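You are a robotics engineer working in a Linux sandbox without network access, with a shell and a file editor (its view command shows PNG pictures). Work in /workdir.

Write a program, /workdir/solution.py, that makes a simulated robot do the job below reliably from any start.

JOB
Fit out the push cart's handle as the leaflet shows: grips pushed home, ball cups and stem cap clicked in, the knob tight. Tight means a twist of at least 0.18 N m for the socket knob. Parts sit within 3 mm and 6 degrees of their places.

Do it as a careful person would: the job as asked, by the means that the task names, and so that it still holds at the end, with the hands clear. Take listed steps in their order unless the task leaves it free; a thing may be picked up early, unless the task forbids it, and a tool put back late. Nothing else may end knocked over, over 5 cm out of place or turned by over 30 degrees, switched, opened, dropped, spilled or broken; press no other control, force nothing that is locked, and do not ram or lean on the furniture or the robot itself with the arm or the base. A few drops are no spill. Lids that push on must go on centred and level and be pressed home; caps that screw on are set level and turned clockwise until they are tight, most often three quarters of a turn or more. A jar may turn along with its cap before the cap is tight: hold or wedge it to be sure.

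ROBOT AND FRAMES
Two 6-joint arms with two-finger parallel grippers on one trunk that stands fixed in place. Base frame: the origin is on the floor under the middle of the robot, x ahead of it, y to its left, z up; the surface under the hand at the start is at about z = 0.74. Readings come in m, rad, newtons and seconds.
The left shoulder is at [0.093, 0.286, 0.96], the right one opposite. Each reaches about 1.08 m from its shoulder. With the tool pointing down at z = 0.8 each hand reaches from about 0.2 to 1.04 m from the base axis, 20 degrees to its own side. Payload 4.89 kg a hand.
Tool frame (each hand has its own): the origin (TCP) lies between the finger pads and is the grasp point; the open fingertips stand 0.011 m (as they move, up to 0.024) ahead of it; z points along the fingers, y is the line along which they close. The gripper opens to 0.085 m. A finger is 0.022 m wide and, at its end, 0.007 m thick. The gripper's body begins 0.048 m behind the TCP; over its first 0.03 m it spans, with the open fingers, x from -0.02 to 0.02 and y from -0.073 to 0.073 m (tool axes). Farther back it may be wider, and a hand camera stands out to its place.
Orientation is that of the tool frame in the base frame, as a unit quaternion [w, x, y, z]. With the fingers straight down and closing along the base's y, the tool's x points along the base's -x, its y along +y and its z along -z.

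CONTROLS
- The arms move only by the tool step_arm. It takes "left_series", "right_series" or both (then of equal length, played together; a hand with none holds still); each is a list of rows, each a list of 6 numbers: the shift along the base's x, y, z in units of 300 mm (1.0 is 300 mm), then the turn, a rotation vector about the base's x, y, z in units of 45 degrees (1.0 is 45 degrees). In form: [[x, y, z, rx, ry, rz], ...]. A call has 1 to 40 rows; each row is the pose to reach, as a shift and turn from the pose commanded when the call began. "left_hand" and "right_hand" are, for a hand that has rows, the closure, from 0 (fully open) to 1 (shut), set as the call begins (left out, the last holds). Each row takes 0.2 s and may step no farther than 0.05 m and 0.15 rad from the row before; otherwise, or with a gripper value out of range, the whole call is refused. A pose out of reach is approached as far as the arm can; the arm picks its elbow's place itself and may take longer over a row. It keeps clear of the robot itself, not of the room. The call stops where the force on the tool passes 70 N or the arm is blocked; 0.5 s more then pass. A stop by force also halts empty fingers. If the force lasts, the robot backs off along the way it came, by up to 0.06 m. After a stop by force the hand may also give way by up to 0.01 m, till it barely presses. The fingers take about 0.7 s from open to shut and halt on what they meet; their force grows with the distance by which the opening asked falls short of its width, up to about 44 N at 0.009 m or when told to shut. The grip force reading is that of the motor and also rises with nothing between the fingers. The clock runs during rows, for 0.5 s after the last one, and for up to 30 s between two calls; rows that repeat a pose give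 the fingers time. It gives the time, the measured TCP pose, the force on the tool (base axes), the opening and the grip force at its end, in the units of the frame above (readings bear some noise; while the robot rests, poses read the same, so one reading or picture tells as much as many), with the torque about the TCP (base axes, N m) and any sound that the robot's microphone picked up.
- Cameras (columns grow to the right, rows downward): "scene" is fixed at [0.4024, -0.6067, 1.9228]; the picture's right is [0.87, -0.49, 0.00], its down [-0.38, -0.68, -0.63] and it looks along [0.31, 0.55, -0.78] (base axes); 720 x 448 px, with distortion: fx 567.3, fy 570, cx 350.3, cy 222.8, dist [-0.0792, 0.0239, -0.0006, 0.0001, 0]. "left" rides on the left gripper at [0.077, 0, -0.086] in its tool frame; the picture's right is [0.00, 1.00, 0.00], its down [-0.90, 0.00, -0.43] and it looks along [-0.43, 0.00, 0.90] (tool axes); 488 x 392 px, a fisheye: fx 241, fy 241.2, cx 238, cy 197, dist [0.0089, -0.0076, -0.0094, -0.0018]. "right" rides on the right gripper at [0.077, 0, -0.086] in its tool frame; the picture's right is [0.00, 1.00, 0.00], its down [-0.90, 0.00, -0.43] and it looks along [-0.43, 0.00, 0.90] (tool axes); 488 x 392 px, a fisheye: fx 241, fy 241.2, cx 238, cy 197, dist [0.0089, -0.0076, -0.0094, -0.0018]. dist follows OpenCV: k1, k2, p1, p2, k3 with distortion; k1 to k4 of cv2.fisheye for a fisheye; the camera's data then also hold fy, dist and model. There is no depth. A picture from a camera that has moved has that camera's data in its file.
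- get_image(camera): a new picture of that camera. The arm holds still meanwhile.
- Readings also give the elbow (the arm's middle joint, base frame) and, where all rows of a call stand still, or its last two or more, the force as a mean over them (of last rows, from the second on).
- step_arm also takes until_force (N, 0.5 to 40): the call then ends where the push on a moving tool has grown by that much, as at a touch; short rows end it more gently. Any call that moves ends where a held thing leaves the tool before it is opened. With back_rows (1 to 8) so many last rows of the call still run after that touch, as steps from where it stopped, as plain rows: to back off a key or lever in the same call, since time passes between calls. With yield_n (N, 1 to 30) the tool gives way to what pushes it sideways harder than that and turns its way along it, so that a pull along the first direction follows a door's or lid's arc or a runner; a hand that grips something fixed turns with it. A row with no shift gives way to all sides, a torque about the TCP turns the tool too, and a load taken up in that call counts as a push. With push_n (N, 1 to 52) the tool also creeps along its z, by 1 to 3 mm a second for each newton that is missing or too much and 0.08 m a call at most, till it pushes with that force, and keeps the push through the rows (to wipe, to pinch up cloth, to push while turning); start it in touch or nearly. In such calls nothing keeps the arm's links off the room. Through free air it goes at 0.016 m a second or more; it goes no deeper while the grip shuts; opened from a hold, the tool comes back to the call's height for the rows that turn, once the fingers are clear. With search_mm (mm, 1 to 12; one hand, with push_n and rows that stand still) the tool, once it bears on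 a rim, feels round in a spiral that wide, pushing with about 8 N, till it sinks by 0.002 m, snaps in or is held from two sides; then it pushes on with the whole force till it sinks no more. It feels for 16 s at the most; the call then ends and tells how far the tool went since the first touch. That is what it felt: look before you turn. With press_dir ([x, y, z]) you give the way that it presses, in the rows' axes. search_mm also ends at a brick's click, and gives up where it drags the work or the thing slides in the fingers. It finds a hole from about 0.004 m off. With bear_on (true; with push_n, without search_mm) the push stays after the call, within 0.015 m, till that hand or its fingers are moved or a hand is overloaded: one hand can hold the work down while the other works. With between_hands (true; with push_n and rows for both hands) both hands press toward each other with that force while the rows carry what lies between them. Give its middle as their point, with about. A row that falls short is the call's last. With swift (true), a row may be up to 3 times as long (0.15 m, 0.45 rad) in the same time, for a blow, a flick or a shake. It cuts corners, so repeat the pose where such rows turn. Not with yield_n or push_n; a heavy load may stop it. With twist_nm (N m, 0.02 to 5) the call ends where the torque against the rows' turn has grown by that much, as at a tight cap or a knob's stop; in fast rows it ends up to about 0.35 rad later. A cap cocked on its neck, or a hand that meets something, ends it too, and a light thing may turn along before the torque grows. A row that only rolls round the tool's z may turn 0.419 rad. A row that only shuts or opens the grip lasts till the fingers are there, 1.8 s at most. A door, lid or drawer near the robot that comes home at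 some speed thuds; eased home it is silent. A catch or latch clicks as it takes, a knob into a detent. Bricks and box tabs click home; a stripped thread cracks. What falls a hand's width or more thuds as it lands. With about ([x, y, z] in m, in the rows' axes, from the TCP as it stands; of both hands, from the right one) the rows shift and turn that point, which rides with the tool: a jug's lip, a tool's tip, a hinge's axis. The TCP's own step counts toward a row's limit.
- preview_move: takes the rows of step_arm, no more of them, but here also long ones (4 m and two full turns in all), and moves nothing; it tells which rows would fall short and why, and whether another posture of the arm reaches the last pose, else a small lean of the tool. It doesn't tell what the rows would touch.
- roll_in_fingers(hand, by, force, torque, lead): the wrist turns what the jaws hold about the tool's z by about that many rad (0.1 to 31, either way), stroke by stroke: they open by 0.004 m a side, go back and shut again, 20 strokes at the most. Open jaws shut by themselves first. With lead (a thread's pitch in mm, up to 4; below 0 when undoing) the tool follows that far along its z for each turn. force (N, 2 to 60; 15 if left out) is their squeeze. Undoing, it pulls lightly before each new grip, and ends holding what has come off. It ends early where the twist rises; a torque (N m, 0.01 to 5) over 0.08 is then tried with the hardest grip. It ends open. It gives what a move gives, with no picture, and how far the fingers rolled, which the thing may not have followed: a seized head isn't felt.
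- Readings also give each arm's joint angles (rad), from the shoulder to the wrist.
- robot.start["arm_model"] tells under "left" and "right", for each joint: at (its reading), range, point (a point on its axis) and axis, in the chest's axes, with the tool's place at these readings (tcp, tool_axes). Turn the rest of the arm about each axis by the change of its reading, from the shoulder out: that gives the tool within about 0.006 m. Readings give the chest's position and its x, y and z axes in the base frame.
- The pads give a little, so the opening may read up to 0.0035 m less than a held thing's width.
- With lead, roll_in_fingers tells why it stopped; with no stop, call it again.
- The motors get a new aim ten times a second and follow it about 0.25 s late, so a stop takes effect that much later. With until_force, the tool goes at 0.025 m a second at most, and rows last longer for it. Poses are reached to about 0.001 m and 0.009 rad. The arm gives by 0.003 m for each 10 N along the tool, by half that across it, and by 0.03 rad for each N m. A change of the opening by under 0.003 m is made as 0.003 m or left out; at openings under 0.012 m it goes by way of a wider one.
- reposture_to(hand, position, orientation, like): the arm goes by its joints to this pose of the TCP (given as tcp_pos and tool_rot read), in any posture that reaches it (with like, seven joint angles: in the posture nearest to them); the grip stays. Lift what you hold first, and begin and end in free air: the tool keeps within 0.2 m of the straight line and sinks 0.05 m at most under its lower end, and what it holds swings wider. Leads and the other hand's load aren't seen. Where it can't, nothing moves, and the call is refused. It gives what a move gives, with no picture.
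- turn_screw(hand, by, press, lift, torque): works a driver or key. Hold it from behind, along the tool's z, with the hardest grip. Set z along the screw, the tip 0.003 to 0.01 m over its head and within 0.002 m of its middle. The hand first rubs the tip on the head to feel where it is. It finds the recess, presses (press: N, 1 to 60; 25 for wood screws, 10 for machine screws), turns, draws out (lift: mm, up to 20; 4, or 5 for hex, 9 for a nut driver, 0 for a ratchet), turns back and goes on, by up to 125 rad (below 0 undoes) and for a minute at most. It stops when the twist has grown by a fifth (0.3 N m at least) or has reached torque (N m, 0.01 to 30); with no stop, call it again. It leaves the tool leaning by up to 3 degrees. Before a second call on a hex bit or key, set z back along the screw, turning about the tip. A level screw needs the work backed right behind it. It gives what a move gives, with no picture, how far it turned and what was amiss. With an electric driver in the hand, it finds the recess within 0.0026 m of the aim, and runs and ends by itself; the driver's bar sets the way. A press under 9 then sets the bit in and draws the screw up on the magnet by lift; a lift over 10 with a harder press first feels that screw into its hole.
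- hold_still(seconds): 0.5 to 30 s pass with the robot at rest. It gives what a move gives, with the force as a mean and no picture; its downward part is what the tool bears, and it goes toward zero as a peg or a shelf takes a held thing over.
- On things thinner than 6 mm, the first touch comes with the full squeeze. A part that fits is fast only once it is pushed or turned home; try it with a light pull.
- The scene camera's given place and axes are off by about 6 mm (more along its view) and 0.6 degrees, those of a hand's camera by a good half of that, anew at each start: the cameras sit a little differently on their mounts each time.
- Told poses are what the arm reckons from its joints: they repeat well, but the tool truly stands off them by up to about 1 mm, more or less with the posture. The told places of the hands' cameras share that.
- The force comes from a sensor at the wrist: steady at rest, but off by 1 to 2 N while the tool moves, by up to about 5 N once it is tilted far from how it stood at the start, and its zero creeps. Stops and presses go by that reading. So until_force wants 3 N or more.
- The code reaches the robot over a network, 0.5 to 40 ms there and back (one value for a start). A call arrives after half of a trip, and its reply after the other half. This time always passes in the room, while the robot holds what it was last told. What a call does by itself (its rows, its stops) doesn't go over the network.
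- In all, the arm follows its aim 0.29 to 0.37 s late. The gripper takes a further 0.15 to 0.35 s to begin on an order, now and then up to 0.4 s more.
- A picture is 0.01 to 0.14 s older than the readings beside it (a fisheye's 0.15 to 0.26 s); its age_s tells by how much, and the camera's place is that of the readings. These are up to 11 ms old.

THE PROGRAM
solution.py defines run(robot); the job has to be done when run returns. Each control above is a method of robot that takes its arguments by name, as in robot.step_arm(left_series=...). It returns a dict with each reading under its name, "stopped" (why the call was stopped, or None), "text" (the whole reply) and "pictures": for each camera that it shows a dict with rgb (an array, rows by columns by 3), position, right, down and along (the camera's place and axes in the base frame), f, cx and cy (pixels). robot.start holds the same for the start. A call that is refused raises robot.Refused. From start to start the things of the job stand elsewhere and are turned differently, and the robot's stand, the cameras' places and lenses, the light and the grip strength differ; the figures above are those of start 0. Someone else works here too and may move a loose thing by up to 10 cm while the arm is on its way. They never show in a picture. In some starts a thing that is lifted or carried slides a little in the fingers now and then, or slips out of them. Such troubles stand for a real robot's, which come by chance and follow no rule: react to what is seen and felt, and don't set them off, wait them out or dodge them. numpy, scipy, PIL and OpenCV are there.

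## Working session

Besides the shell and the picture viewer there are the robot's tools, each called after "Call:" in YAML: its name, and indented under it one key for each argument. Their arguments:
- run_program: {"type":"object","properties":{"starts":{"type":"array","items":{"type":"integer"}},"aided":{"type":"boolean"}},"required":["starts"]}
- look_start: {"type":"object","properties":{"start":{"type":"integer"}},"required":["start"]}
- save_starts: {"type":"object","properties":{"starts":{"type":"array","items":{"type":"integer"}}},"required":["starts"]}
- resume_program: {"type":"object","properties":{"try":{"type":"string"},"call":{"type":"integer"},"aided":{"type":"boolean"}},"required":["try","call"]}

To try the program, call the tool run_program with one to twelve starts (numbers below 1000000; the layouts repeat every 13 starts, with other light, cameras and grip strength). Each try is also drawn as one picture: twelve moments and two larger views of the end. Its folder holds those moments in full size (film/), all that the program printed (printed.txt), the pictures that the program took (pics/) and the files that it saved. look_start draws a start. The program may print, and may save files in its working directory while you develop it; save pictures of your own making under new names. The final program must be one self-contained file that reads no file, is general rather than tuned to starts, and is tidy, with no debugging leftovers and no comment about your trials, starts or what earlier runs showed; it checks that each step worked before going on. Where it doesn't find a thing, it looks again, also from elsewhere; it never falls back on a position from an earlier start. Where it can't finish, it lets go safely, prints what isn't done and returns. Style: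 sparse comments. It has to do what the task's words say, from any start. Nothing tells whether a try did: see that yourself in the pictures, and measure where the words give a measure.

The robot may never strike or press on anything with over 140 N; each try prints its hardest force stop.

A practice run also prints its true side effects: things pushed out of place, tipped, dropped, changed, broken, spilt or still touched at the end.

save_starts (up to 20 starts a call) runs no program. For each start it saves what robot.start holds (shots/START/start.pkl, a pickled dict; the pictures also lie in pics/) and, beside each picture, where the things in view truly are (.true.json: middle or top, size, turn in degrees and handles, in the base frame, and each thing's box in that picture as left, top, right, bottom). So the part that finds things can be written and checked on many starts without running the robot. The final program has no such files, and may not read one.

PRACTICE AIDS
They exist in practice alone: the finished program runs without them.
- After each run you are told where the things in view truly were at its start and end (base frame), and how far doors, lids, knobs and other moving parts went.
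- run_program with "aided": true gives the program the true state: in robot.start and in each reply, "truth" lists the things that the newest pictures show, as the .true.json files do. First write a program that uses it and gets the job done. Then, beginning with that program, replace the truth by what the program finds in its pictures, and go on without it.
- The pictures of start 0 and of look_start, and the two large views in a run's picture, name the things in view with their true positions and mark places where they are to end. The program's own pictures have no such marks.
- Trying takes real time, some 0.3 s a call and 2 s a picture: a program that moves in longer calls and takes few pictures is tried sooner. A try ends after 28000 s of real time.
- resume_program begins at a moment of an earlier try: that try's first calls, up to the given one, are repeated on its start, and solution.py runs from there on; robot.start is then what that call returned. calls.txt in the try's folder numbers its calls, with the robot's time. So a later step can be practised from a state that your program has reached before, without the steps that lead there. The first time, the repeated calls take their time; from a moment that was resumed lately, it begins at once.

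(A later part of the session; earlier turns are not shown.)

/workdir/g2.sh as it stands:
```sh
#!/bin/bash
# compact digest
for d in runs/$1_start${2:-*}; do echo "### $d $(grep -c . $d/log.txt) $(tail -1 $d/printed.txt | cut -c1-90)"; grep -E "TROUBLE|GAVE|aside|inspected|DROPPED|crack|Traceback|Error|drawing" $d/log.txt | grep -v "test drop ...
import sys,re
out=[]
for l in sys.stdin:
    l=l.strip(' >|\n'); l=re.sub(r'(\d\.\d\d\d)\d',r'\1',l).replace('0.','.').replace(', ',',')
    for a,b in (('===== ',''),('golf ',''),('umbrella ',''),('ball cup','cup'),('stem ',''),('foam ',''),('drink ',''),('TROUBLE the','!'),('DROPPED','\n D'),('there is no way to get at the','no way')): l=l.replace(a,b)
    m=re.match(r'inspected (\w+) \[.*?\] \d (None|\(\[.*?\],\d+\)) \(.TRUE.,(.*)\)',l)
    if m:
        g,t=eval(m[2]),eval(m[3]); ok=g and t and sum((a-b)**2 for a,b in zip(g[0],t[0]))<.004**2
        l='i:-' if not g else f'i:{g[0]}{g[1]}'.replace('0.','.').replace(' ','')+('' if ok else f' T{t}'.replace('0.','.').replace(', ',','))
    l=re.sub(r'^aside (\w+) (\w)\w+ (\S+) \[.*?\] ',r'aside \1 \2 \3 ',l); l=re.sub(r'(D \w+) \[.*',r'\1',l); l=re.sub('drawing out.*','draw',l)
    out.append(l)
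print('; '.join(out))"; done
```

Call:
run_program:
  starts: [35,36,37,38,39,40,41,42,43,44,45,46]
  aided: true

```text
start 35: the program ran to its end; ended at 956 s after 485 calls; force stops 0; side effects: none; picture: runs/021_start35/film.png
truly, at the start (base frame, m): foam grip middle [0.688, 0.171, 0.756], turned -97.0 degrees; foam grip middle [0.68, 0.021, 0.756], turned -64.0 degrees; golf ball middle [1.004, 0.427, 0.77], turned -127.0 degrees; golf ball middle [0.969, 0.38, 0.77], turned -127.0 degrees; golf ball middle [0.934, 0.334, 0.77], turned -127.0 degrees; golf tee middle [0.921, -0.202, 0.772], turned -87.0 degrees; golf tee middle [0.922, -0.238, 0.772], turned -87.0 degrees; golf tee middle [0.924, -0.274, 0.772], turned -87.0 degrees; score pencil middle [0.925, -0.309, 0.789], turned -87.0 degrees; club brush middle [0.917, -0.159, 0.793], turned -87.0 degrees; console lid middle [0.777, 0.407, 0.752], turned -100.0 degrees; drink holder middle [0.685, 0.402, 0.768], turned -90.0 degrees; umbrella socket middle [0.772, -0.133, 0.758], turned -73.0 degrees; umbrella tube middle [0.758, -0.295, 0.795], turned -112.0 degrees; stem cap middle [0.686, 0.304, 0.747], turned -60.0 degrees; ball cup middle [0.844, 0.507, 0.751], turned -83.0 degrees
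truly, at the end (base frame, m): foam grip middle [0.753, -0.016, 0.791], turned -90.0 degrees; foam grip middle [0.753, 0.196, 0.791], turned -90.0 degrees; golf ball middle [0.809, 0.09, 0.817], turned -158.0 degrees; golf ball middle [0.809, 0.03, 0.817], turned 173.0 degrees; golf ball middle [0.809, 0.15, 0.817], turned -171.0 degrees; golf tee middle [0.868, 0.078, 0.795], turned -68.0 degrees; golf tee middle [0.87, 0.05, 0.795], turned -2.0 degrees; golf tee middle [0.869, 0.023, 0.795], turned 33.0 degrees; score pencil middle [0.869, -0.006, 0.812], turned -72.0 degrees; club brush middle [0.805, -0.006, 0.816], turned -12.0 degrees; console lid middle [0.866, 0.145, 0.795], turned 90.0 degrees; drink holder middle [0.855, 0.251, 0.77], turned -90.0 degrees; umbrella socket middle [0.855, -0.07, 0.808], turned -90.0 degrees; umbrella tube middle [0.855, -0.094, 0.857], turned -97.0 degrees; stem cap middle [0.755, 0.09, 0.817], turned -120.0 degrees; ball cup middle [0.809, 0.03, 0.791], turned -144.0 degrees
The handle is fitted out.

start 36: the program ran to its end; ended at 954 s after 486 calls; force stops 0; side effects: none; picture: runs/021_start36/film.png
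truly, at the start (base frame, m): foam grip middle [0.694, 0.141, 0.756], turned -95.0 degrees; foam grip middle [0.674, -0.051, 0.756], turned -84.0 degrees; golf ball middle [1.001, 0.413, 0.77], turned -86.0 degrees; golf ball middle [1.006, 0.355, 0.77], turned -86.0 degrees; golf ball middle [1.01, 0.297, 0.77], turned -86.0 degrees; golf tee middle [0.945, -0.194, 0.772], turned -85.0 degrees; golf tee middle [0.948, -0.23, 0.772], turned -85.0 degrees; golf tee middle [0.952, -0.266, 0.772], turned -85.0 degrees; score pencil middle [0.954, -0.301, 0.789], turned -84.0 degrees; club brush middle [0.94, -0.152, 0.793], turned -84.0 degrees; console lid middle [0.729, 0.459, 0.752], turned -121.0 degrees; drink holder middle [0.738, 0.32, 0.768], turned -88.0 degrees; umbrella socket middle [0.846, -0.273, 0.758], turned -63.0 degrees; umbrella tube middle [0.758, -0.144, 0.795], turned -57.0 degrees; stem cap middle [0.655, 0.323, 0.747], turned -86.0 degrees; ball cup middle [0.928, 0.469, 0.751], turned -129.0 degrees
truly, at the end (base frame, m): foam grip middle [0.753, -0.016, 0.791], turned -90.0 degrees; foam grip middle [0.753, 0.196, 0.791], turned 90.0 degrees; golf ball middle [0.809, 0.09, 0.817], turned -54.0 degrees; golf ball middle [0.809, 0.03, 0.817], turned -86.0 degrees; golf ball middle [0.809, 0.15, 0.817], turned -131.0 degrees; golf tee middle [0.869, 0.078, 0.795], turned -99.0 degrees; golf tee middle [0.87, 0.05, 0.795], turned -9.0 degrees; golf tee middle [0.869, 0.022, 0.795], turned 6.0 degrees; score pencil middle [0.868, -0.006, 0.812], turned -69.0 degrees; club brush middle [0.805, -0.006, 0.816], turned -10.0 degrees; console lid middle [0.866, 0.145, 0.795], turned 90.0 degrees; drink holder middle [0.855, 0.251, 0.77],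 turned -90.0 degrees; umbrella socket middle [0.855, -0.07, 0.808], turned -90.0 degrees; umbrella tube middle [0.855, -0.094, 0.857], turned -59.0 degrees; stem cap middle [0.755, 0.09, 0.817], turned -99.0 degrees; ball cup middle [0.809, 0.03, 0.791], turned -159.0 degrees
The handle is fitted out.

start 37: the program ran to its end; ended at 932 s after 463 calls; force stops 0; side effects: none; picture: runs/021_start37/film.png
truly, at the start (base frame, m): foam grip middle [0.676, 0.186, 0.756], turned -99.0 degrees; foam grip middle [0.667, -0.012, 0.756], turned -81.0 degrees; golf ball middle [0.948, 0.471, 0.77], turned -85.0 degrees; golf ball middle [0.953, 0.413, 0.77], turned -85.0 degrees; golf ball middle [0.958, 0.355, 0.77], turned -85.0 degrees; golf tee middle [0.943, -0.164, 0.772], turned -100.0 degrees; golf tee middle [0.937, -0.2, 0.772], turned -100.0 degrees; golf tee middle [0.931, -0.235, 0.772], turned -100.0 degrees; score pencil middle [0.924, -0.27, 0.789], turned -100.0 degrees; club brush middle [0.949, -0.122, 0.793], turned -100.0 degrees; console lid middle [0.737, 0.337, 0.752], turned -87.0 degrees; drink holder middle [0.673, 0.458, 0.768], turned -71.0 degrees; umbrella socket middle [0.8, -0.227, 0.758], turned -109.0 degrees; umbrella tube middle [0.721, -0.156, 0.795], turned -91.0 degrees; stem cap middle [0.676, 0.311, 0.747], turned -91.0 degrees; ball cup middle [0.85, 0.524, 0.751], turned -110.0 degrees
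truly, at the end (base frame, m): foam grip middle [0.753, 0.196, 0.791], turned -90.0 degrees; foam grip middle [0.753, -0.016, 0.791], turned 90.0 degrees; golf ball middle [0.809, 0.09, 0.817], turned -160.0 degrees; golf ball middle [0.809, 0.03, 0.817], turned 169.0 degrees; golf ball middle [0.809, 0.15, 0.817], turned -128.0 degrees; golf tee middle [0.87, 0.078, 0.795], turned -99.0 degrees; golf tee middle [0.87, 0.05, 0.795], turned -70.0 degrees; golf tee middle [0.869, 0.023, 0.795], turned 20.0 degrees; score pencil middle [0.869, -0.006, 0.812], turned -93.0 degrees; club brush middle [0.805, -0.007, 0.816], turned -30.0 degrees; console lid middle [0.866, 0.145, 0.795], turned 90.0 degrees; drink holder middle [0.855, 0.251, 0.771], turned -90.0 degrees; umbrella socket middle [0.856, -0.071, 0.808], turned -88.0 degrees; umbrella tube middle [0.856, -0.093, 0.857], turned -91.0 degrees; stem cap middle [0.755, 0.09, 0.817], turned -106.0 degrees; ball cup middle [0.809, 0.03, 0.791], turned -140.0 degrees
The handle is fitted out.

start 38: the program ran to its end; ended at 1108 s after 524 calls; force stops 0; side effects: none; picture: runs/021_start38/film.png
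truly, at the start (base frame, m): foam grip middle [0.679, 0.166, 0.756], turned -111.0 degrees; foam grip middle [0.705, 0.0, 0.756], turned -80.0 degrees; golf ball middle [0.95, 0.485, 0.77], turned -94.0 degrees; golf ball middle [0.946, 0.427, 0.77], turned -94.0 degrees; golf ball middle [0.942, 0.369, 0.77], turned -94.0 degrees; golf tee middle [0.915, -0.084, 0.772], turned -81.0 degrees; golf tee middle [0.921, -0.119, 0.772], turned -81.0 degrees; score pencil middle [0.93, -0.19, 0.789], turned -81.0 degrees; club brush middle [0.907, -0.042, 0.793], turned -81.0 degrees; console lid middle [0.717, 0.46, 0.752], turned -90.0 degrees; drink holder middle [0.749, 0.322, 0.768], turned -86.0 degrees; umbrella socket middle [0.834, -0.244, 0.758], turned -99.0 degrees; umbrella tube middle [0.734, -0.269, 0.795], turned -121.0 degrees; stem cap middle [0.673, 0.325, 0.747], turned -77.0 degrees; ball cup middle [0.8, 0.543, 0.751], turned -57.0 degrees; ball cup middle [0.86, 0.474, 0.751], turned -69.0 degrees
truly, at the end (base frame, m): foam grip middle [0.753, 0.196, 0.791], turned 90.0 degrees; foam grip middle [0.753, -0.017, 0.791], turned -90.0 degrees; golf ball middle [0.809, 0.09, 0.817], turned -153.0 degrees; golf ball middle [0.809, 0.03, 0.817], turned 175.0 degrees; golf ball middle [0.809, 0.15, 0.817], turned -139.0 degrees; golf tee middle [0.869, 0.079, 0.795], turned -111.0 degrees; golf tee middle [0.869, 0.051, 0.795], turned 24.0 degrees; golf tee middle [0.868, 0.022, 0.795], turned 3.0 degrees; score pencil middle [0.869, -0.007, 0.812], turned -64.0 degrees; club brush middle [0.805, -0.006, 0.816], turned 9.0 degrees; console lid middle [0.866, 0.145, 0.795], turned 90.0 degrees; drink holder middle [0.855, 0.251, 0.77], turned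 -90.0 degrees; umbrella socket middle [0.855, -0.071, 0.808], turned -90.0 degrees; umbrella tube middle [0.855, -0.095, 0.857], turned -106.0 degrees; stem cap middle [0.755, 0.09, 0.817], turned -91.0 degrees; ball cup middle [0.809, 0.03, 0.791], turned -88.0 degrees
The handle is fitted out.

start 39: the program ran to its end; ended at 880 s after 431 calls; force stops 0; side effects: none; picture: runs/021_start39/film.png
truly, at the start (base frame, m): foam grip middle [0.72, 0.267, 0.756], turned -89.0 degrees; foam grip middle [0.665, 0.103, 0.756], turned -57.0 degrees; golf ball middle [0.942, 0.435, 0.77], turned -86.0 degrees; golf ball middle [0.946, 0.377, 0.77], turned -86.0 degrees; golf ball middle [0.95, 0.319, 0.77], turned -86.0 degrees; golf tee middle [0.938, -0.14, 0.772], turned -65.0 degrees; golf tee middle [0.954, -0.172, 0.772], turned -65.0 degrees; golf tee middle [0.969, -0.205, 0.772], turned -65.0 degrees; score pencil middle [0.982, -0.237, 0.789], turned -65.0 degrees; club brush middle [0.919, -0.102, 0.793], turned -65.0 degrees; console lid middle [0.772, 0.462, 0.752], turned -93.0 degrees; drink holder middle [0.67, 0.393, 0.768], turned -78.0 degrees; umbrella socket middle [0.838, -0.156, 0.758], turned -116.0 degrees; umbrella tube middle [0.746, -0.277, 0.795], turned -98.0 degrees; stem cap middle [0.658, 0.238, 0.747], turned -56.0 degrees; ball cup middle [0.908, 0.513, 0.751], turned -106.0 degrees
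truly, at the end (base frame, m): foam grip middle [0.753, 0.196, 0.791], turned -90.0 degrees; foam grip middle [0.753, -0.016, 0.791], turned 90.0 degrees; golf ball middle [0.809, 0.09, 0.817], turned -131.0 degrees; golf ball middle [0.809, 0.03, 0.817], turned -87.0 degrees; golf ball middle [0.809, 0.15, 0.817], turned -131.0 degrees; golf tee middle [0.868, 0.077, 0.795], turned -112.0 degrees; golf tee middle [0.87, 0.051, 0.795], turned 23.0 degrees; golf tee middle [0.87, 0.022, 0.795], turned 24.0 degrees; score pencil middle [0.869, -0.007, 0.812], turned -50.0 degrees; club brush middle [0.805, -0.007, 0.816], turned 9.0 degrees; console lid middle [0.866, 0.144, 0.795], turned 90.0 degrees; drink holder middle [0.855, 0.251, 0.77], turned -90.0 degrees; umbrella socket middle [0.855, -0.071, 0.808], turned -90.0 degrees; umbrella tube middle [0.855, -0.095, 0.857], turned -83.0 degrees; stem cap middle [0.755, 0.09, 0.817], turned -70.0 degrees; ball cup middle [0.809, 0.03, 0.791], turned -136.0 degrees
The handle is fitted out.

start 40: the program ran to its end; ended at 899 s after 464 calls; force stops 0; side effects: none; picture: runs/021_start40/film.png
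truly, at the start (base frame, m): foam grip middle [0.685, 0.16, 0.756], turned -99.0 degrees; foam grip middle [0.664, -0.038, 0.756], turned -60.0 degrees; golf ball middle [0.92, 0.521, 0.77], turned -89.0 degrees; golf ball middle [0.921, 0.463, 0.77], turned -89.0 degrees; golf ball middle [0.922, 0.405, 0.77], turned -89.0 degrees; golf tee middle [0.984, -0.223, 0.772], turned -114.0 degrees; golf tee middle [0.969, -0.256, 0.772], turned -114.0 degrees; golf tee middle [0.955, -0.289, 0.772], turned -114.0 degrees; score pencil middle [0.939, -0.321, 0.789], turned -114.0 degrees; club brush middle [1.0, -0.183, 0.793], turned -114.0 degrees; console lid middle [0.772, 0.396, 0.752], turned -89.0 degrees; drink holder middle [0.657, 0.427, 0.768], turned -89.0 degrees; umbrella socket middle [0.86, -0.166, 0.758], turned -111.0 degrees; umbrella tube middle [0.774, -0.137, 0.795], turned -87.0 degrees; stem cap middle [0.657, 0.261, 0.747], turned -83.0 degrees; ball cup middle [0.769, 0.492, 0.751], turned -54.0 degrees
truly, at the end (base frame, m): foam grip middle [0.753, 0.196, 0.791], turned 90.0 degrees; foam grip middle [0.753, -0.016, 0.791], turned -90.0 degrees; golf ball middle [0.809, 0.09, 0.817], turned -134.0 degrees; golf ball middle [0.809, 0.03, 0.817], turned 180.0 degrees; golf ball middle [0.809, 0.15, 0.817], turned -149.0 degrees; golf tee middle [0.87, 0.078, 0.795], turned -114.0 degrees; golf tee middle [0.869, 0.051, 0.795], turned -69.0 degrees; golf tee middle [0.869, 0.023, 0.795], turned 21.0 degrees; score pencil middle [0.869, -0.006, 0.812], turned -99.0 degrees; club brush middle [0.805, -0.006, 0.816], turned -44.0 degrees; console lid middle [0.866, 0.145, 0.795], turned 90.0 degrees; drink holder middle [0.855, 0.251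, 0.77], turned -90.0 degrees; umbrella socket middle [0.855, -0.07, 0.808], turned -90.0 degrees; umbrella tube middle [0.855, -0.094, 0.857], turned -87.0 degrees; stem cap middle [0.755, 0.09, 0.817], turned -97.0 degrees; ball cup middle [0.809, 0.03, 0.791], turned -83.0 degrees
The handle is fitted out.

start 41: the program ran to its end; ended at 929 s after 477 calls; force stops 0; side effects: none; picture: runs/021_start41/film.png
truly, at the start (base frame, m): foam grip middle [0.659, 0.149, 0.756], turned -90.0 degrees; foam grip middle [0.701, -0.045, 0.756], turned -68.0 degrees; golf ball middle [1.005, 0.506, 0.77], turned -124.0 degrees; golf ball middle [0.972, 0.459, 0.77], turned -124.0 degrees; golf ball middle [0.939, 0.411, 0.77], turned -124.0 degrees; golf tee middle [0.913, -0.153, 0.772], turned -87.0 degrees; golf tee middle [0.915, -0.189, 0.772], turned -87.0 degrees; golf tee middle [0.916, -0.225, 0.772], turned -87.0 degrees; score pencil middle [0.917, -0.261, 0.789], turned -87.0 degrees; club brush middle [0.909, -0.111, 0.793], turned -87.0 degrees; console lid middle [0.709, 0.476, 0.752], turned -74.0 degrees; drink holder middle [0.756, 0.323, 0.768], turned -65.0 degrees; umbrella socket middle [0.824, -0.211, 0.758], turned -75.0 degrees; umbrella tube middle [0.734, -0.228, 0.795], turned -70.0 degrees; stem cap middle [0.718, 0.22, 0.747], turned -65.0 degrees; ball cup middle [0.803, 0.51, 0.751], turned -120.0 degrees
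truly, at the end (base frame, m): foam grip middle [0.753, 0.196, 0.791], turned -90.0 degrees; foam grip middle [0.753, -0.016, 0.791], turned 90.0 degrees; golf ball middle [0.809, 0.09, 0.817], turned -155.0 degrees; golf ball middle [0.809, 0.03, 0.817], turned 174.0 degrees; golf ball middle [0.809, 0.15, 0.817], turned 175.0 degrees; golf tee middle [0.87, 0.077, 0.795], turned -101.0 degrees; golf tee middle [0.869, 0.049, 0.795], turned 10.0 degrees; golf tee middle [0.869, 0.022, 0.795], turned 16.0 degrees; score pencil middle [0.868, -0.006, 0.812], turned -71.0 degrees; club brush middle [0.805, -0.006, 0.816], turned -16.0 degrees; console lid middle [0.866, 0.144, 0.795], turned 90.0 degrees; drink holder middle [0.855, 0.251, 0.77], turned -90.0 degrees; umbrella socket middle [0.854, -0.071, 0.808], turned -90.0 degrees; umbrella tube middle [0.854, -0.095, 0.857], turned -55.0 degrees; stem cap middle [0.755, 0.09, 0.817], turned -36.0 degrees; ball cup middle [0.809, 0.03, 0.791], turned -150.0 degrees
The handle is fitted out.

start 42: the program ran to its end; ended at 955 s after 469 calls; force stops 0; side effects: none; picture: runs/021_start42/film.png
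truly, at the start (base frame, m): foam grip middle [0.669, 0.115, 0.756], turned -87.0 degrees; foam grip middle [0.646, -0.015, 0.756], turned -102.0 degrees; golf ball middle [0.99, 0.457, 0.77], turned -63.0 degrees; golf ball middle [1.016, 0.405, 0.77], turned -63.0 degrees; golf ball middle [1.043, 0.354, 0.77], turned -63.0 degrees; golf tee middle [0.919, -0.135, 0.772], turned -96.0 degrees; golf tee middle [0.916, -0.17, 0.772], turned -96.0 degrees; golf tee middle [0.912, -0.206, 0.772], turned -96.0 degrees; score pencil middle [0.907, -0.241, 0.789], turned -96.0 degrees; club brush middle [0.922, -0.092, 0.793], turned -96.0 degrees; console lid middle [0.778, 0.43, 0.752], turned -89.0 degrees; drink holder middle [0.671, 0.421, 0.768], turned -105.0 degrees; umbrella socket middle [0.75, -0.198, 0.758], turned -109.0 degrees; umbrella tube middle [0.637, -0.245, 0.795], turned -93.0 degrees; stem cap middle [0.667, 0.202, 0.747], turned -99.0 degrees; ball cup middle [0.854, 0.522, 0.751], turned -105.0 degrees
truly, at the end (base frame, m): foam grip middle [0.753, 0.196, 0.791], turned 90.0 degrees; foam grip middle [0.753, -0.016, 0.791], turned 90.0 degrees; golf ball middle [0.809, 0.09, 0.817], turned -48.0 degrees; golf ball middle [0.809, 0.03, 0.817], turned -79.0 degrees; golf ball middle [0.809, 0.15, 0.817], turned -108.0 degrees; golf tee middle [0.869, 0.078, 0.795], turned -111.0 degrees; golf tee middle [0.869, 0.051, 0.795], turned -66.0 degrees; golf tee middle [0.87, 0.022, 0.795], turned 24.0 degrees; score pencil middle [0.869, -0.007, 0.812], turned -82.0 degrees; club brush middle [0.805, -0.006, 0.816], turned -21.0 degrees; console lid middle [0.866, 0.145, 0.795], turned 90.0 degrees; drink holder middle [0.855, 0.251, 0.77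], turned -90.0 degrees; umbrella socket middle [0.855, -0.07, 0.808], turned -90.0 degrees; umbrella tube middle [0.855, -0.094, 0.857], turned -78.0 degrees; stem cap middle [0.755, 0.09, 0.817], turned -98.0 degrees; ball cup middle [0.809, 0.03, 0.791], turned -150.0 degrees
The handle is fitted out.

start 43: the program ran to its end; ended at 932 s after 470 calls; force stops 0; side effects: none; picture: runs/021_start43/film.png
truly, at the start (base frame, m): foam grip middle [0.69, 0.152, 0.756], turned -102.0 degrees; foam grip middle [0.678, 0.016, 0.756], turned -70.0 degrees; golf ball middle [0.964, 0.406, 0.77], turned -93.0 degrees; golf ball middle [0.961, 0.348, 0.77], turned -93.0 degrees; golf ball middle [0.957, 0.29, 0.77], turned -93.0 degrees; golf tee middle [0.93, -0.172, 0.772], turned -104.0 degrees; golf tee middle [0.921, -0.207, 0.772], turned -104.0 degrees; golf tee middle [0.913, -0.242, 0.772], turned -104.0 degrees; score pencil middle [0.903, -0.276, 0.789], turned -104.0 degrees; club brush middle [0.938, -0.13, 0.793], turned -104.0 degrees; console lid middle [0.775, 0.419, 0.752], turned -92.0 degrees; drink holder middle [0.68, 0.426, 0.768], turned -92.0 degrees; umbrella socket middle [0.805, -0.16, 0.758], turned -80.0 degrees; umbrella tube middle [0.75, -0.261, 0.795], turned -61.0 degrees; stem cap middle [0.735, 0.309, 0.747], turned -73.0 degrees; ball cup middle [0.759, 0.532, 0.751], turned -92.0 degrees
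truly, at the end (base frame, m): foam grip middle [0.753, -0.016, 0.791], turned -90.0 degrees; foam grip middle [0.753, 0.196, 0.791], turned -90.0 degrees; golf ball middle [0.809, 0.09, 0.817], turned -155.0 degrees; golf ball middle [0.809, 0.03, 0.817], turned 175.0 degrees; golf ball middle [0.809, 0.15, 0.817], turned -139.0 degrees; golf tee middle [0.87, 0.078, 0.795], turned -104.0 degrees; golf tee middle [0.869, 0.05, 0.795], turned -75.0 degrees; golf tee middle [0.868, 0.021, 0.795], turned -87.0 degrees; score pencil middle [0.869, -0.006, 0.812], turned -95.0 degrees; club brush middle [0.805, -0.006, 0.816], turned -28.0 degrees; console lid middle [0.866, 0.144, 0.795], turned 90.0 degrees; drink holder middle [0.855, 0.251, 0.77], turned -90.0 degrees; umbrella socket middle [0.855, -0.071, 0.808], turned -90.0 degrees; umbrella tube middle [0.855, -0.094, 0.857], turned -46.0 degrees; stem cap middle [0.755, 0.09, 0.817], turned -103.0 degrees; ball cup middle [0.809, 0.03, 0.791], turned -121.0 degrees
The handle is fitted out.

start 44: the program ran to its end; ended at 818 s after 435 calls; force stops 0; side effects: none; picture: runs/021_start44/film.png
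truly, at the start (base frame, m): foam grip middle [0.79, 0.268, 0.756], turned -81.0 degrees; foam grip middle [0.663, 0.036, 0.756], turned -119.0 degrees; golf ball middle [0.915, 0.417, 0.77], turned -90.0 degrees; golf ball middle [0.915, 0.359, 0.77], turned -90.0 degrees; golf ball middle [0.915, 0.301, 0.77], turned -90.0 degrees; golf tee middle [0.988, -0.104, 0.772], turned -118.0 degrees; golf tee middle [0.971, -0.136, 0.772], turned -118.0 degrees; golf tee middle [0.954, -0.167, 0.772], turned -118.0 degrees; score pencil middle [0.936, -0.198, 0.789], turned -118.0 degrees; club brush middle [1.007, -0.066, 0.793], turned -118.0 degrees; console lid middle [0.773, 0.442, 0.752], turned -99.0 degrees; drink holder middle [0.677, 0.441, 0.768], turned -104.0 degrees; umbrella socket middle [0.848, -0.191, 0.758], turned -73.0 degrees; umbrella tube middle [0.7, -0.279, 0.795], turned -84.0 degrees; stem cap middle [0.705, 0.303, 0.747], turned -123.0 degrees; ball cup middle [0.87, 0.492, 0.751], turned -61.0 degrees
truly, at the end (base frame, m): foam grip middle [0.753, 0.196, 0.791], turned -90.0 degrees; foam grip middle [0.753, -0.016, 0.791], turned -90.0 degrees; golf ball middle [0.809, 0.09, 0.817], turned -135.0 degrees; golf ball middle [0.809, 0.03, 0.817], turned -180.0 degrees; golf ball middle [0.809, 0.15, 0.817], turned -135.0 degrees; golf tee middle [0.87, 0.078, 0.795], turned -120.0 degrees; golf tee middle [0.87, 0.05, 0.795], turned -75.0 degrees; golf tee middle [0.868, 0.022, 0.795], turned -87.0 degrees; score pencil middle [0.869, -0.006, 0.812], turned -98.0 degrees; club brush middle [0.805, -0.006, 0.816], turned -73.0 degrees; console lid middle [0.866, 0.145, 0.795], turned 90.0 degrees; drink holder middle [0.855, 0.251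, 0.77], turned -90.0 degrees; umbrella socket middle [0.855, -0.07, 0.808], turned -90.0 degrees; umbrella tube middle [0.855, -0.094, 0.857], turned -69.0 degrees; stem cap middle [0.755, 0.09, 0.817], turned -139.0 degrees; ball cup middle [0.809, 0.03, 0.791], turned -91.0 degrees
The handle is fitted out.

start 45: the program ran to its end; ended at 950 s after 461 calls; force stops 0; side effects: none; picture: runs/021_start45/film.png
truly, at the start (base frame, m): foam grip middle [0.68, 0.146, 0.756], turned -105.0 degrees; foam grip middle [0.686, -0.011, 0.756], turned -103.0 degrees; golf ball middle [0.934, 0.48, 0.77], turned -70.0 degrees; golf ball middle [0.953, 0.425, 0.77], turned -70.0 degrees; golf ball middle [0.973, 0.37, 0.77], turned -70.0 degrees; golf tee middle [0.938, -0.192, 0.772], turned -97.0 degrees; golf tee middle [0.934, -0.228, 0.772], turned -97.0 degrees; golf tee middle [0.929, -0.264, 0.772], turned -97.0 degrees; score pencil middle [0.924, -0.299, 0.789], turned -97.0 degrees; club brush middle [0.942, -0.15, 0.793], turned -97.0 degrees; console lid middle [0.774, 0.444, 0.752], turned -101.0 degrees; drink holder middle [0.671, 0.444, 0.768], turned -89.0 degrees; umbrella socket middle [0.861, -0.228, 0.758], turned -90.0 degrees; umbrella tube middle [0.746, -0.197, 0.795], turned -127.0 degrees; stem cap middle [0.707, 0.24, 0.747], turned -91.0 degrees; ball cup middle [0.854, 0.509, 0.751], turned -106.0 degrees
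truly, at the end (base frame, m): foam grip middle [0.753, 0.196, 0.791], turned 90.0 degrees; foam grip middle [0.753, -0.016, 0.791], turned -90.0 degrees; golf ball middle [0.809, 0.09, 0.817], turned -40.0 degrees; golf ball middle [0.809, 0.03, 0.817], turned -85.0 degrees; golf ball middle [0.809, 0.15, 0.817], turned -113.0 degrees; golf tee middle [0.87, 0.079, 0.795], turned -112.0 degrees; golf tee middle [0.869, 0.051, 0.795], turned -68.0 degrees; golf tee middle [0.869, 0.023, 0.795], turned 23.0 degrees; score pencil middle [0.869, -0.007, 0.812], turned -83.0 degrees; club brush middle [0.805, -0.006, 0.816], turned -21.0 degrees; console lid middle [0.865, 0.144, 0.795], turned 90.0 degrees; drink holder middle [0.855, 0.251, 0.77], turned -90.0 degrees; umbrella socket middle [0.855, -0.071, 0.808], turned -89.0 degrees; umbrella tube middle [0.856, -0.094, 0.857], turned -112.0 degrees; stem cap middle [0.755, 0.09, 0.817], turned -106.0 degrees; ball cup middle [0.809, 0.03, 0.791], turned -136.0 degrees
The handle is fitted out.

start 46: the program ran to its end; ended at 1046 s after 523 calls; force stops 0; side effects: none; picture: runs/021_start46/film.png
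truly, at the start (base frame, m): foam grip middle [0.64, 0.141, 0.756], turned -83.0 degrees; foam grip middle [0.695, -0.06, 0.756], turned -81.0 degrees; golf ball middle [0.932, 0.476, 0.77], turned -98.0 degrees; golf ball middle [0.923, 0.419, 0.77], turned -98.0 degrees; golf ball middle [0.914, 0.362, 0.77], turned -98.0 degrees; golf tee middle [0.932, -0.126, 0.772], turned -92.0 degrees; golf tee middle [0.931, -0.162, 0.772], turned -92.0 degrees; golf tee middle [0.929, -0.198, 0.772], turned -92.0 degrees; score pencil middle [0.927, -0.233, 0.789], turned -92.0 degrees; club brush middle [0.932, -0.084, 0.793], turned -92.0 degrees; console lid middle [0.76, 0.489, 0.752], turned -84.0 degrees; drink holder middle [0.765, 0.34, 0.768], turned -84.0 degrees; umbrella socket middle [0.852, -0.15, 0.758], turned -93.0 degrees; umbrella tube middle [0.756, -0.159, 0.795], turned -87.0 degrees; stem cap middle [0.657, 0.267, 0.747], turned -75.0 degrees; ball cup middle [0.835, 0.502, 0.751], turned -98.0 degrees
truly, at the end (base frame, m): foam grip middle [0.753, -0.017, 0.791], turned -90.0 degrees; foam grip middle [0.753, 0.196, 0.791], turned 90.0 degrees; golf ball middle [0.809, 0.09, 0.817], turned -143.0 degrees; golf ball middle [0.809, 0.03, 0.817], turned 170.0 degrees; golf ball middle [0.809, 0.15, 0.817], turned -144.0 degrees; golf tee middle [0.869, 0.078, 0.795], turned -107.0 degrees; golf tee middle [0.869, 0.05, 0.795], turned -78.0 degrees; golf tee middle [0.868, 0.022, 0.795], turned 27.0 degrees; score pencil middle [0.869, -0.006, 0.812], turned -77.0 degrees; club brush middle [0.805, -0.006, 0.816], turned -17.0 degrees; console lid middle [0.866, 0.145, 0.795], turned 90.0 degrees; drink holder middle [0.855, 0.251, 0.77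], turned -90.0 degrees; umbrella socket middle [0.855, -0.071, 0.808], turned -90.0 degrees; umbrella tube middle [0.855, -0.094, 0.857], turned -87.0 degrees; stem cap middle [0.755, 0.09, 0.817], turned -90.0 degrees; ball cup middle [0.809, 0.03, 0.791], turned -127.0 degrees
The handle is fitted out.
```

```bash
cd /workdir; ./g2.sh 021; for d in runs/021_start*; do echo $d $(grep "twist " $d/log.txt | tail -2 | tr -d '\n' | tr -s ' ') gaps $(grep "> gap" $d/log.txt | awk '{print $3}' | tr '\n' ' '); done
```

```text
### runs/021_start35 782 The handle is fitted out.
aside grip r 8.7 [0,0] 0; aside socket r 15.0 [0,0] 0; i:[.808,.09,.817]0; i:[.867,.077,.795]5
### runs/021_start36 770 The handle is fitted out.
aside holder l 15.0 [0,0] 0; aside grip r 9.2 [0,0] 0; aside tube r 15.0 [0,0] 0; i:[.808,.089,.816]0
### runs/021_start37 735 The handle is fitted out.
aside tube r 15.0 [0,0] 0
### runs/021_start38 844 The handle is fitted out.
aside holder l 15.0 [0,0] 0; aside grip l 4.4 [0,0] 0; ! knob came off its stud; i:-; i:[.965,.051,.754]65 TNone; aside knob l 1.0 [-22,3] 90; i:[.764,-.176,.755]90 TNone; aside knob r 7.8 [38,-52] 0
### runs/021_start39 684 The handle is fitted out.
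draw
### runs/021_start40 737 The handle is fitted out.
aside tube r 15.0 [0,0] 0
### runs/021_start41 766 The handle is fitted out.
aside holder l 15.0 [0,0] 0; i:[.664,.218,.756]0; ! grip has moved; i:[.808,.088,.817]0
### runs/021_start42 747 The handle is fitted out.
aside knob r 7.6 [0,0] 0; i:[.701,-.03,.756]0; ! grip has moved; draw; i:[.808,.089,.817]0
### runs/021_start43 754 The handle is fitted out.
aside grip r 8.0 [0,0] 0; i:[.807,.089,.818]0; ! part left the fingers; i:[.827,.277,.767]0
### runs/021_start44 677 The handle is fitted out.

### runs/021_start45 745 The handle is fitted out.
i:[.642,.351,.767]0; ! holder has moved
### runs/021_start46 839 The handle is fitted out.
aside holder l 15.0 [0,0] 0; i:[.714,.38,.767]0; ! holder has moved; aside holder l 15.0 [0,0] 0; ! part left the fingers; i:[.714,.213,.756]0; aside grip r .5 [-14,-15] 0; draw; aside tube r 15.0 [0,0] 0; draw
runs/021_start35 > twist 26 23.8 0.32 > twist 26 25.0 0.4 gaps -0.2 1.4
runs/021_start36 > twist 26 21.3 0.33 > twist 26 22.5 0.3 gaps 0.2 1.8
runs/021_start37 > twist 26 21.1 0.32 > twist 26 22.3 0.32 gaps 0.1 -0.2
runs/021_start38 > twist 26 20.8 0.33 > twist 26 22.0 0.31 gaps -0.1 0.9
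runs/021_start39 > twist 26 20.0 0.31 > twist 26 21.2 0.31 gaps -0.4 1.6
runs/021_start40 > twist 26 23.5 0.33 > twist 26 24.7 0.34 gaps 0.2 -0.6
runs/021_start41 > twist 26 20.8 0.31 > twist 26 22.0 0.31 gaps -0.4 0.0
runs/021_start42 > twist 26 21.0 0.22 > twist 26 22.2 0.39 gaps -0.9 1.8
runs/021_start43 > twist 26 19.6 0.25 > twist 26 20.8 0.36 gaps -0.1 1.9
runs/021_start44 > twist 26 22.4 0.29 > twist 26 23.6 0.32 gaps -0.0 1.4
runs/021_start45 > twist 26 20.3 0.29 > twist 26 21.5 0.33 gaps -0.2 1.8
runs/021_start46 > twist 26 22.7 0.25 > twist 26 23.9 0.4 gaps 0.1 1.3
```

```bash
cd /workdir; grep -n -B32 -A12 "came off its stud" runs/021_start38/log.txt | cut -c1-230
```

```text
530-305 r 4 {until_force: 4} t 604.7 [0.8549, -0.0975, 0.8297] F [0.8, 1.0, 1.7] M [-0.21, 0.09, 0.0] w 0.042 34.3
531-   | stopped in row 3 (right hand): touch
532-   > searched 5.93 [ -0.04   3.25  -5.04 -16.19  -3.33 -27.75]
533-306 r 1 {right_hand: 0.44} t 606.1 [0.8549, -0.0975, 0.8298] F [0.4, 1.4, 0.6] M [-0.19, 0.06, 0.03] w 0.048 0.1
534-307 r 6  t 608.0 [0.8547, -0.0974, 0.8745] F [1.0, 0.9, 0.5] M [-0.12, 0.16, 0.01] w 0.048 0.1
535-308 look right
536-   > seated [ 0.34 -0.67  0.02  3.09 -1.88 -0.  ] 0.97 0.74
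537-   > TRUE [0.855, -0.071, 0.808] -90.0 0
538-STATE 308 knob
539-   > ===== knob right 7.7 0.75 [0, 0]
540-309 r 17 {right_hand: 0.44} t 612.7 [0.7833, -0.1192, 0.8025] F [1.1, 0.3, 1.4] M [-0.05, 0.17, 0.02] w 0.048 0.0
541-310 look right
542-   > sighted knob [-0.16 -0.12 -0.01  0.    0.   -2.93] 0.8
543-311 r 1  t 613.8 [0.7834, -0.119, 0.7968] F [0.9, 0.8, 1.1] M [-0.11, 0.15, 0.01] w 0.048 0.0
544-312 r 3 {until_force: 6} t 615.5 [0.7836, -0.119, 0.7727] F [0.6, 0.6, 1.5] M [-0.1, 0.1, 0.02] w 0.048 0.1
545-313 r 1 {right_hand: 1.0} t 617.7 [0.7836, -0.119, 0.7727] F [0.5, 0.7, 1.6] M [-0.11, 0.07, 0.02] w 0.0317 35.0
546-   > grasp miss [-0.48 -0.    0.19 -5.47  0.26  2.24] 0.0317
547-314 r 2  t 618.8 [0.7837, -0.119, 0.785] F [0.5, 0.4, 0.4] M [-0.08, 0.09, 0.0] w 0.0317 34.7
548-315 r 27  t 625.6 [0.8552, -0.0396, 0.8546] F [0.4, 0.7, 1.3] M [-0.09, 0.07, 0.01] w 0.0317 35.0
549-316 look right
550-   > held [ 0.12  0.88  0.02 -0.24 -0.01  0.39] 0.53
551-   > console [-0.29 -0.33  0.03  0.    0.    0.  ] 0.71
552-317 r 2  t 627.0 [0.8564, -0.0393, 0.8446] F [1.0, 0.8, 0.6] M [-0.11, 0.17, 0.01] w 0.0317 35.1
553-318 r 1  t 628.0 [0.8564, -0.0393, 0.8446] F [0.1, 0.6, 0.7] M [-0.09, 0.04, 0.0] w 0.0317 35.3
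554-319 r 1  t 628.9 [0.8566, -0.0402, 0.8454] F [0.7, 0.8, 0.8] M [-0.14, 0.11, 0.02] w 0.0317 35.1
555-320 r 4 {until_force: 4} t 630.2 [0.856, -0.0396, 0.8393] F [0.8, 0.5, 2.0] M [-0.06, 0.1, 0.02] w 0.0317 35.0
556-   | stopped in row 4 (right hand): touch
557-   > first touch True 4.86 [ 0.16  0.01 -4.85  2.74 -4.09 -7.73]
558-321 r 13 {twist_nm: 0.25} t 633.5 [0.8564, -0.0423, 0.8394] F [1.1, 1.2, 2.0] M [-0.15, 0.17, 0.01] w 0.0317 35.2
559-322 r 1 {right_hand: 0.53} t 634.9 [0.8564, -0.0423, 0.8394] F [1.0, 0.8, 1.4] M [-0.14, 0.14, 0.01] w 0.0403 0.1
560-323 r 11  t 637.8 [0.8561, -0.0399, 0.8392] F [0.5, 0.5, 1.1] M [-0.08, 0.09, 0.01] w 0.0403 0.0
561-324 r 1 {right_hand: 1.0} t 639.3 [0.8561, -0.0399, 0.8391] F [0.4, 0.6, 1.2] M [-0.09, 0.07, 0.01] w 0.0 25.8
562:   > TROUBLE the knob came off its stud
563-325 r 23 {right_hand: 0.0} t 644.8 [0.7556, -0.0405, 0.9202] F [1.7, 0.5, 0.1] M [-0.03, 0.23, -0.01] w 0.0852 0.1
564-326 look right
565-327 r 13 {right_hand: 0.0} t 648.2 [0.8052, -0.127, 0.9202] F [-0.1, 0.3, 0.7] M [-0.07, -0.02, -0.03] w 0.0852 0.1
566-328 look right
567-329 r 17 {right_hand: 0.0} t 652.5 [0.8211, -0.0205, 0.9202] F [0.5, 0.6, 0.6] M [-0.06, 0.07, 0.01] w 0.0852 0.0
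568-330 look right
569-331 r 21 {right_hand: 0.0} t 659.6 [0.6655, -0.0193, 0.8881] F [0.5, 0.8, 0.3] M [-0.07, 0.07, -0.03] w 0.0852 0.0
570-332 r 6 {right_hand: 0.0} t 661.5 [0.6577, -0.0192, 0.8163] F [0.7, 0.6, 0.5] M [-0.06, 0.1, -0.01] w 0.0852 0.0
571-333 look right
572-334 r 13 {right_hand: 0.0} t 664.9 [0.7075, -0.1065, 0.8161] F [0.3, 0.7, 0.4] M [-0.14, 0.06, -0.02] w 0.0852 0.1
573-335 look right
574-336 r 26 {right_hand: 0.0} t 670.9 [0.7828, -0.0198, 0.8701] F [0.8, 0.4, 1.4] M [-0.06, 0.13, 0.01] w 0.0852 0.1
```

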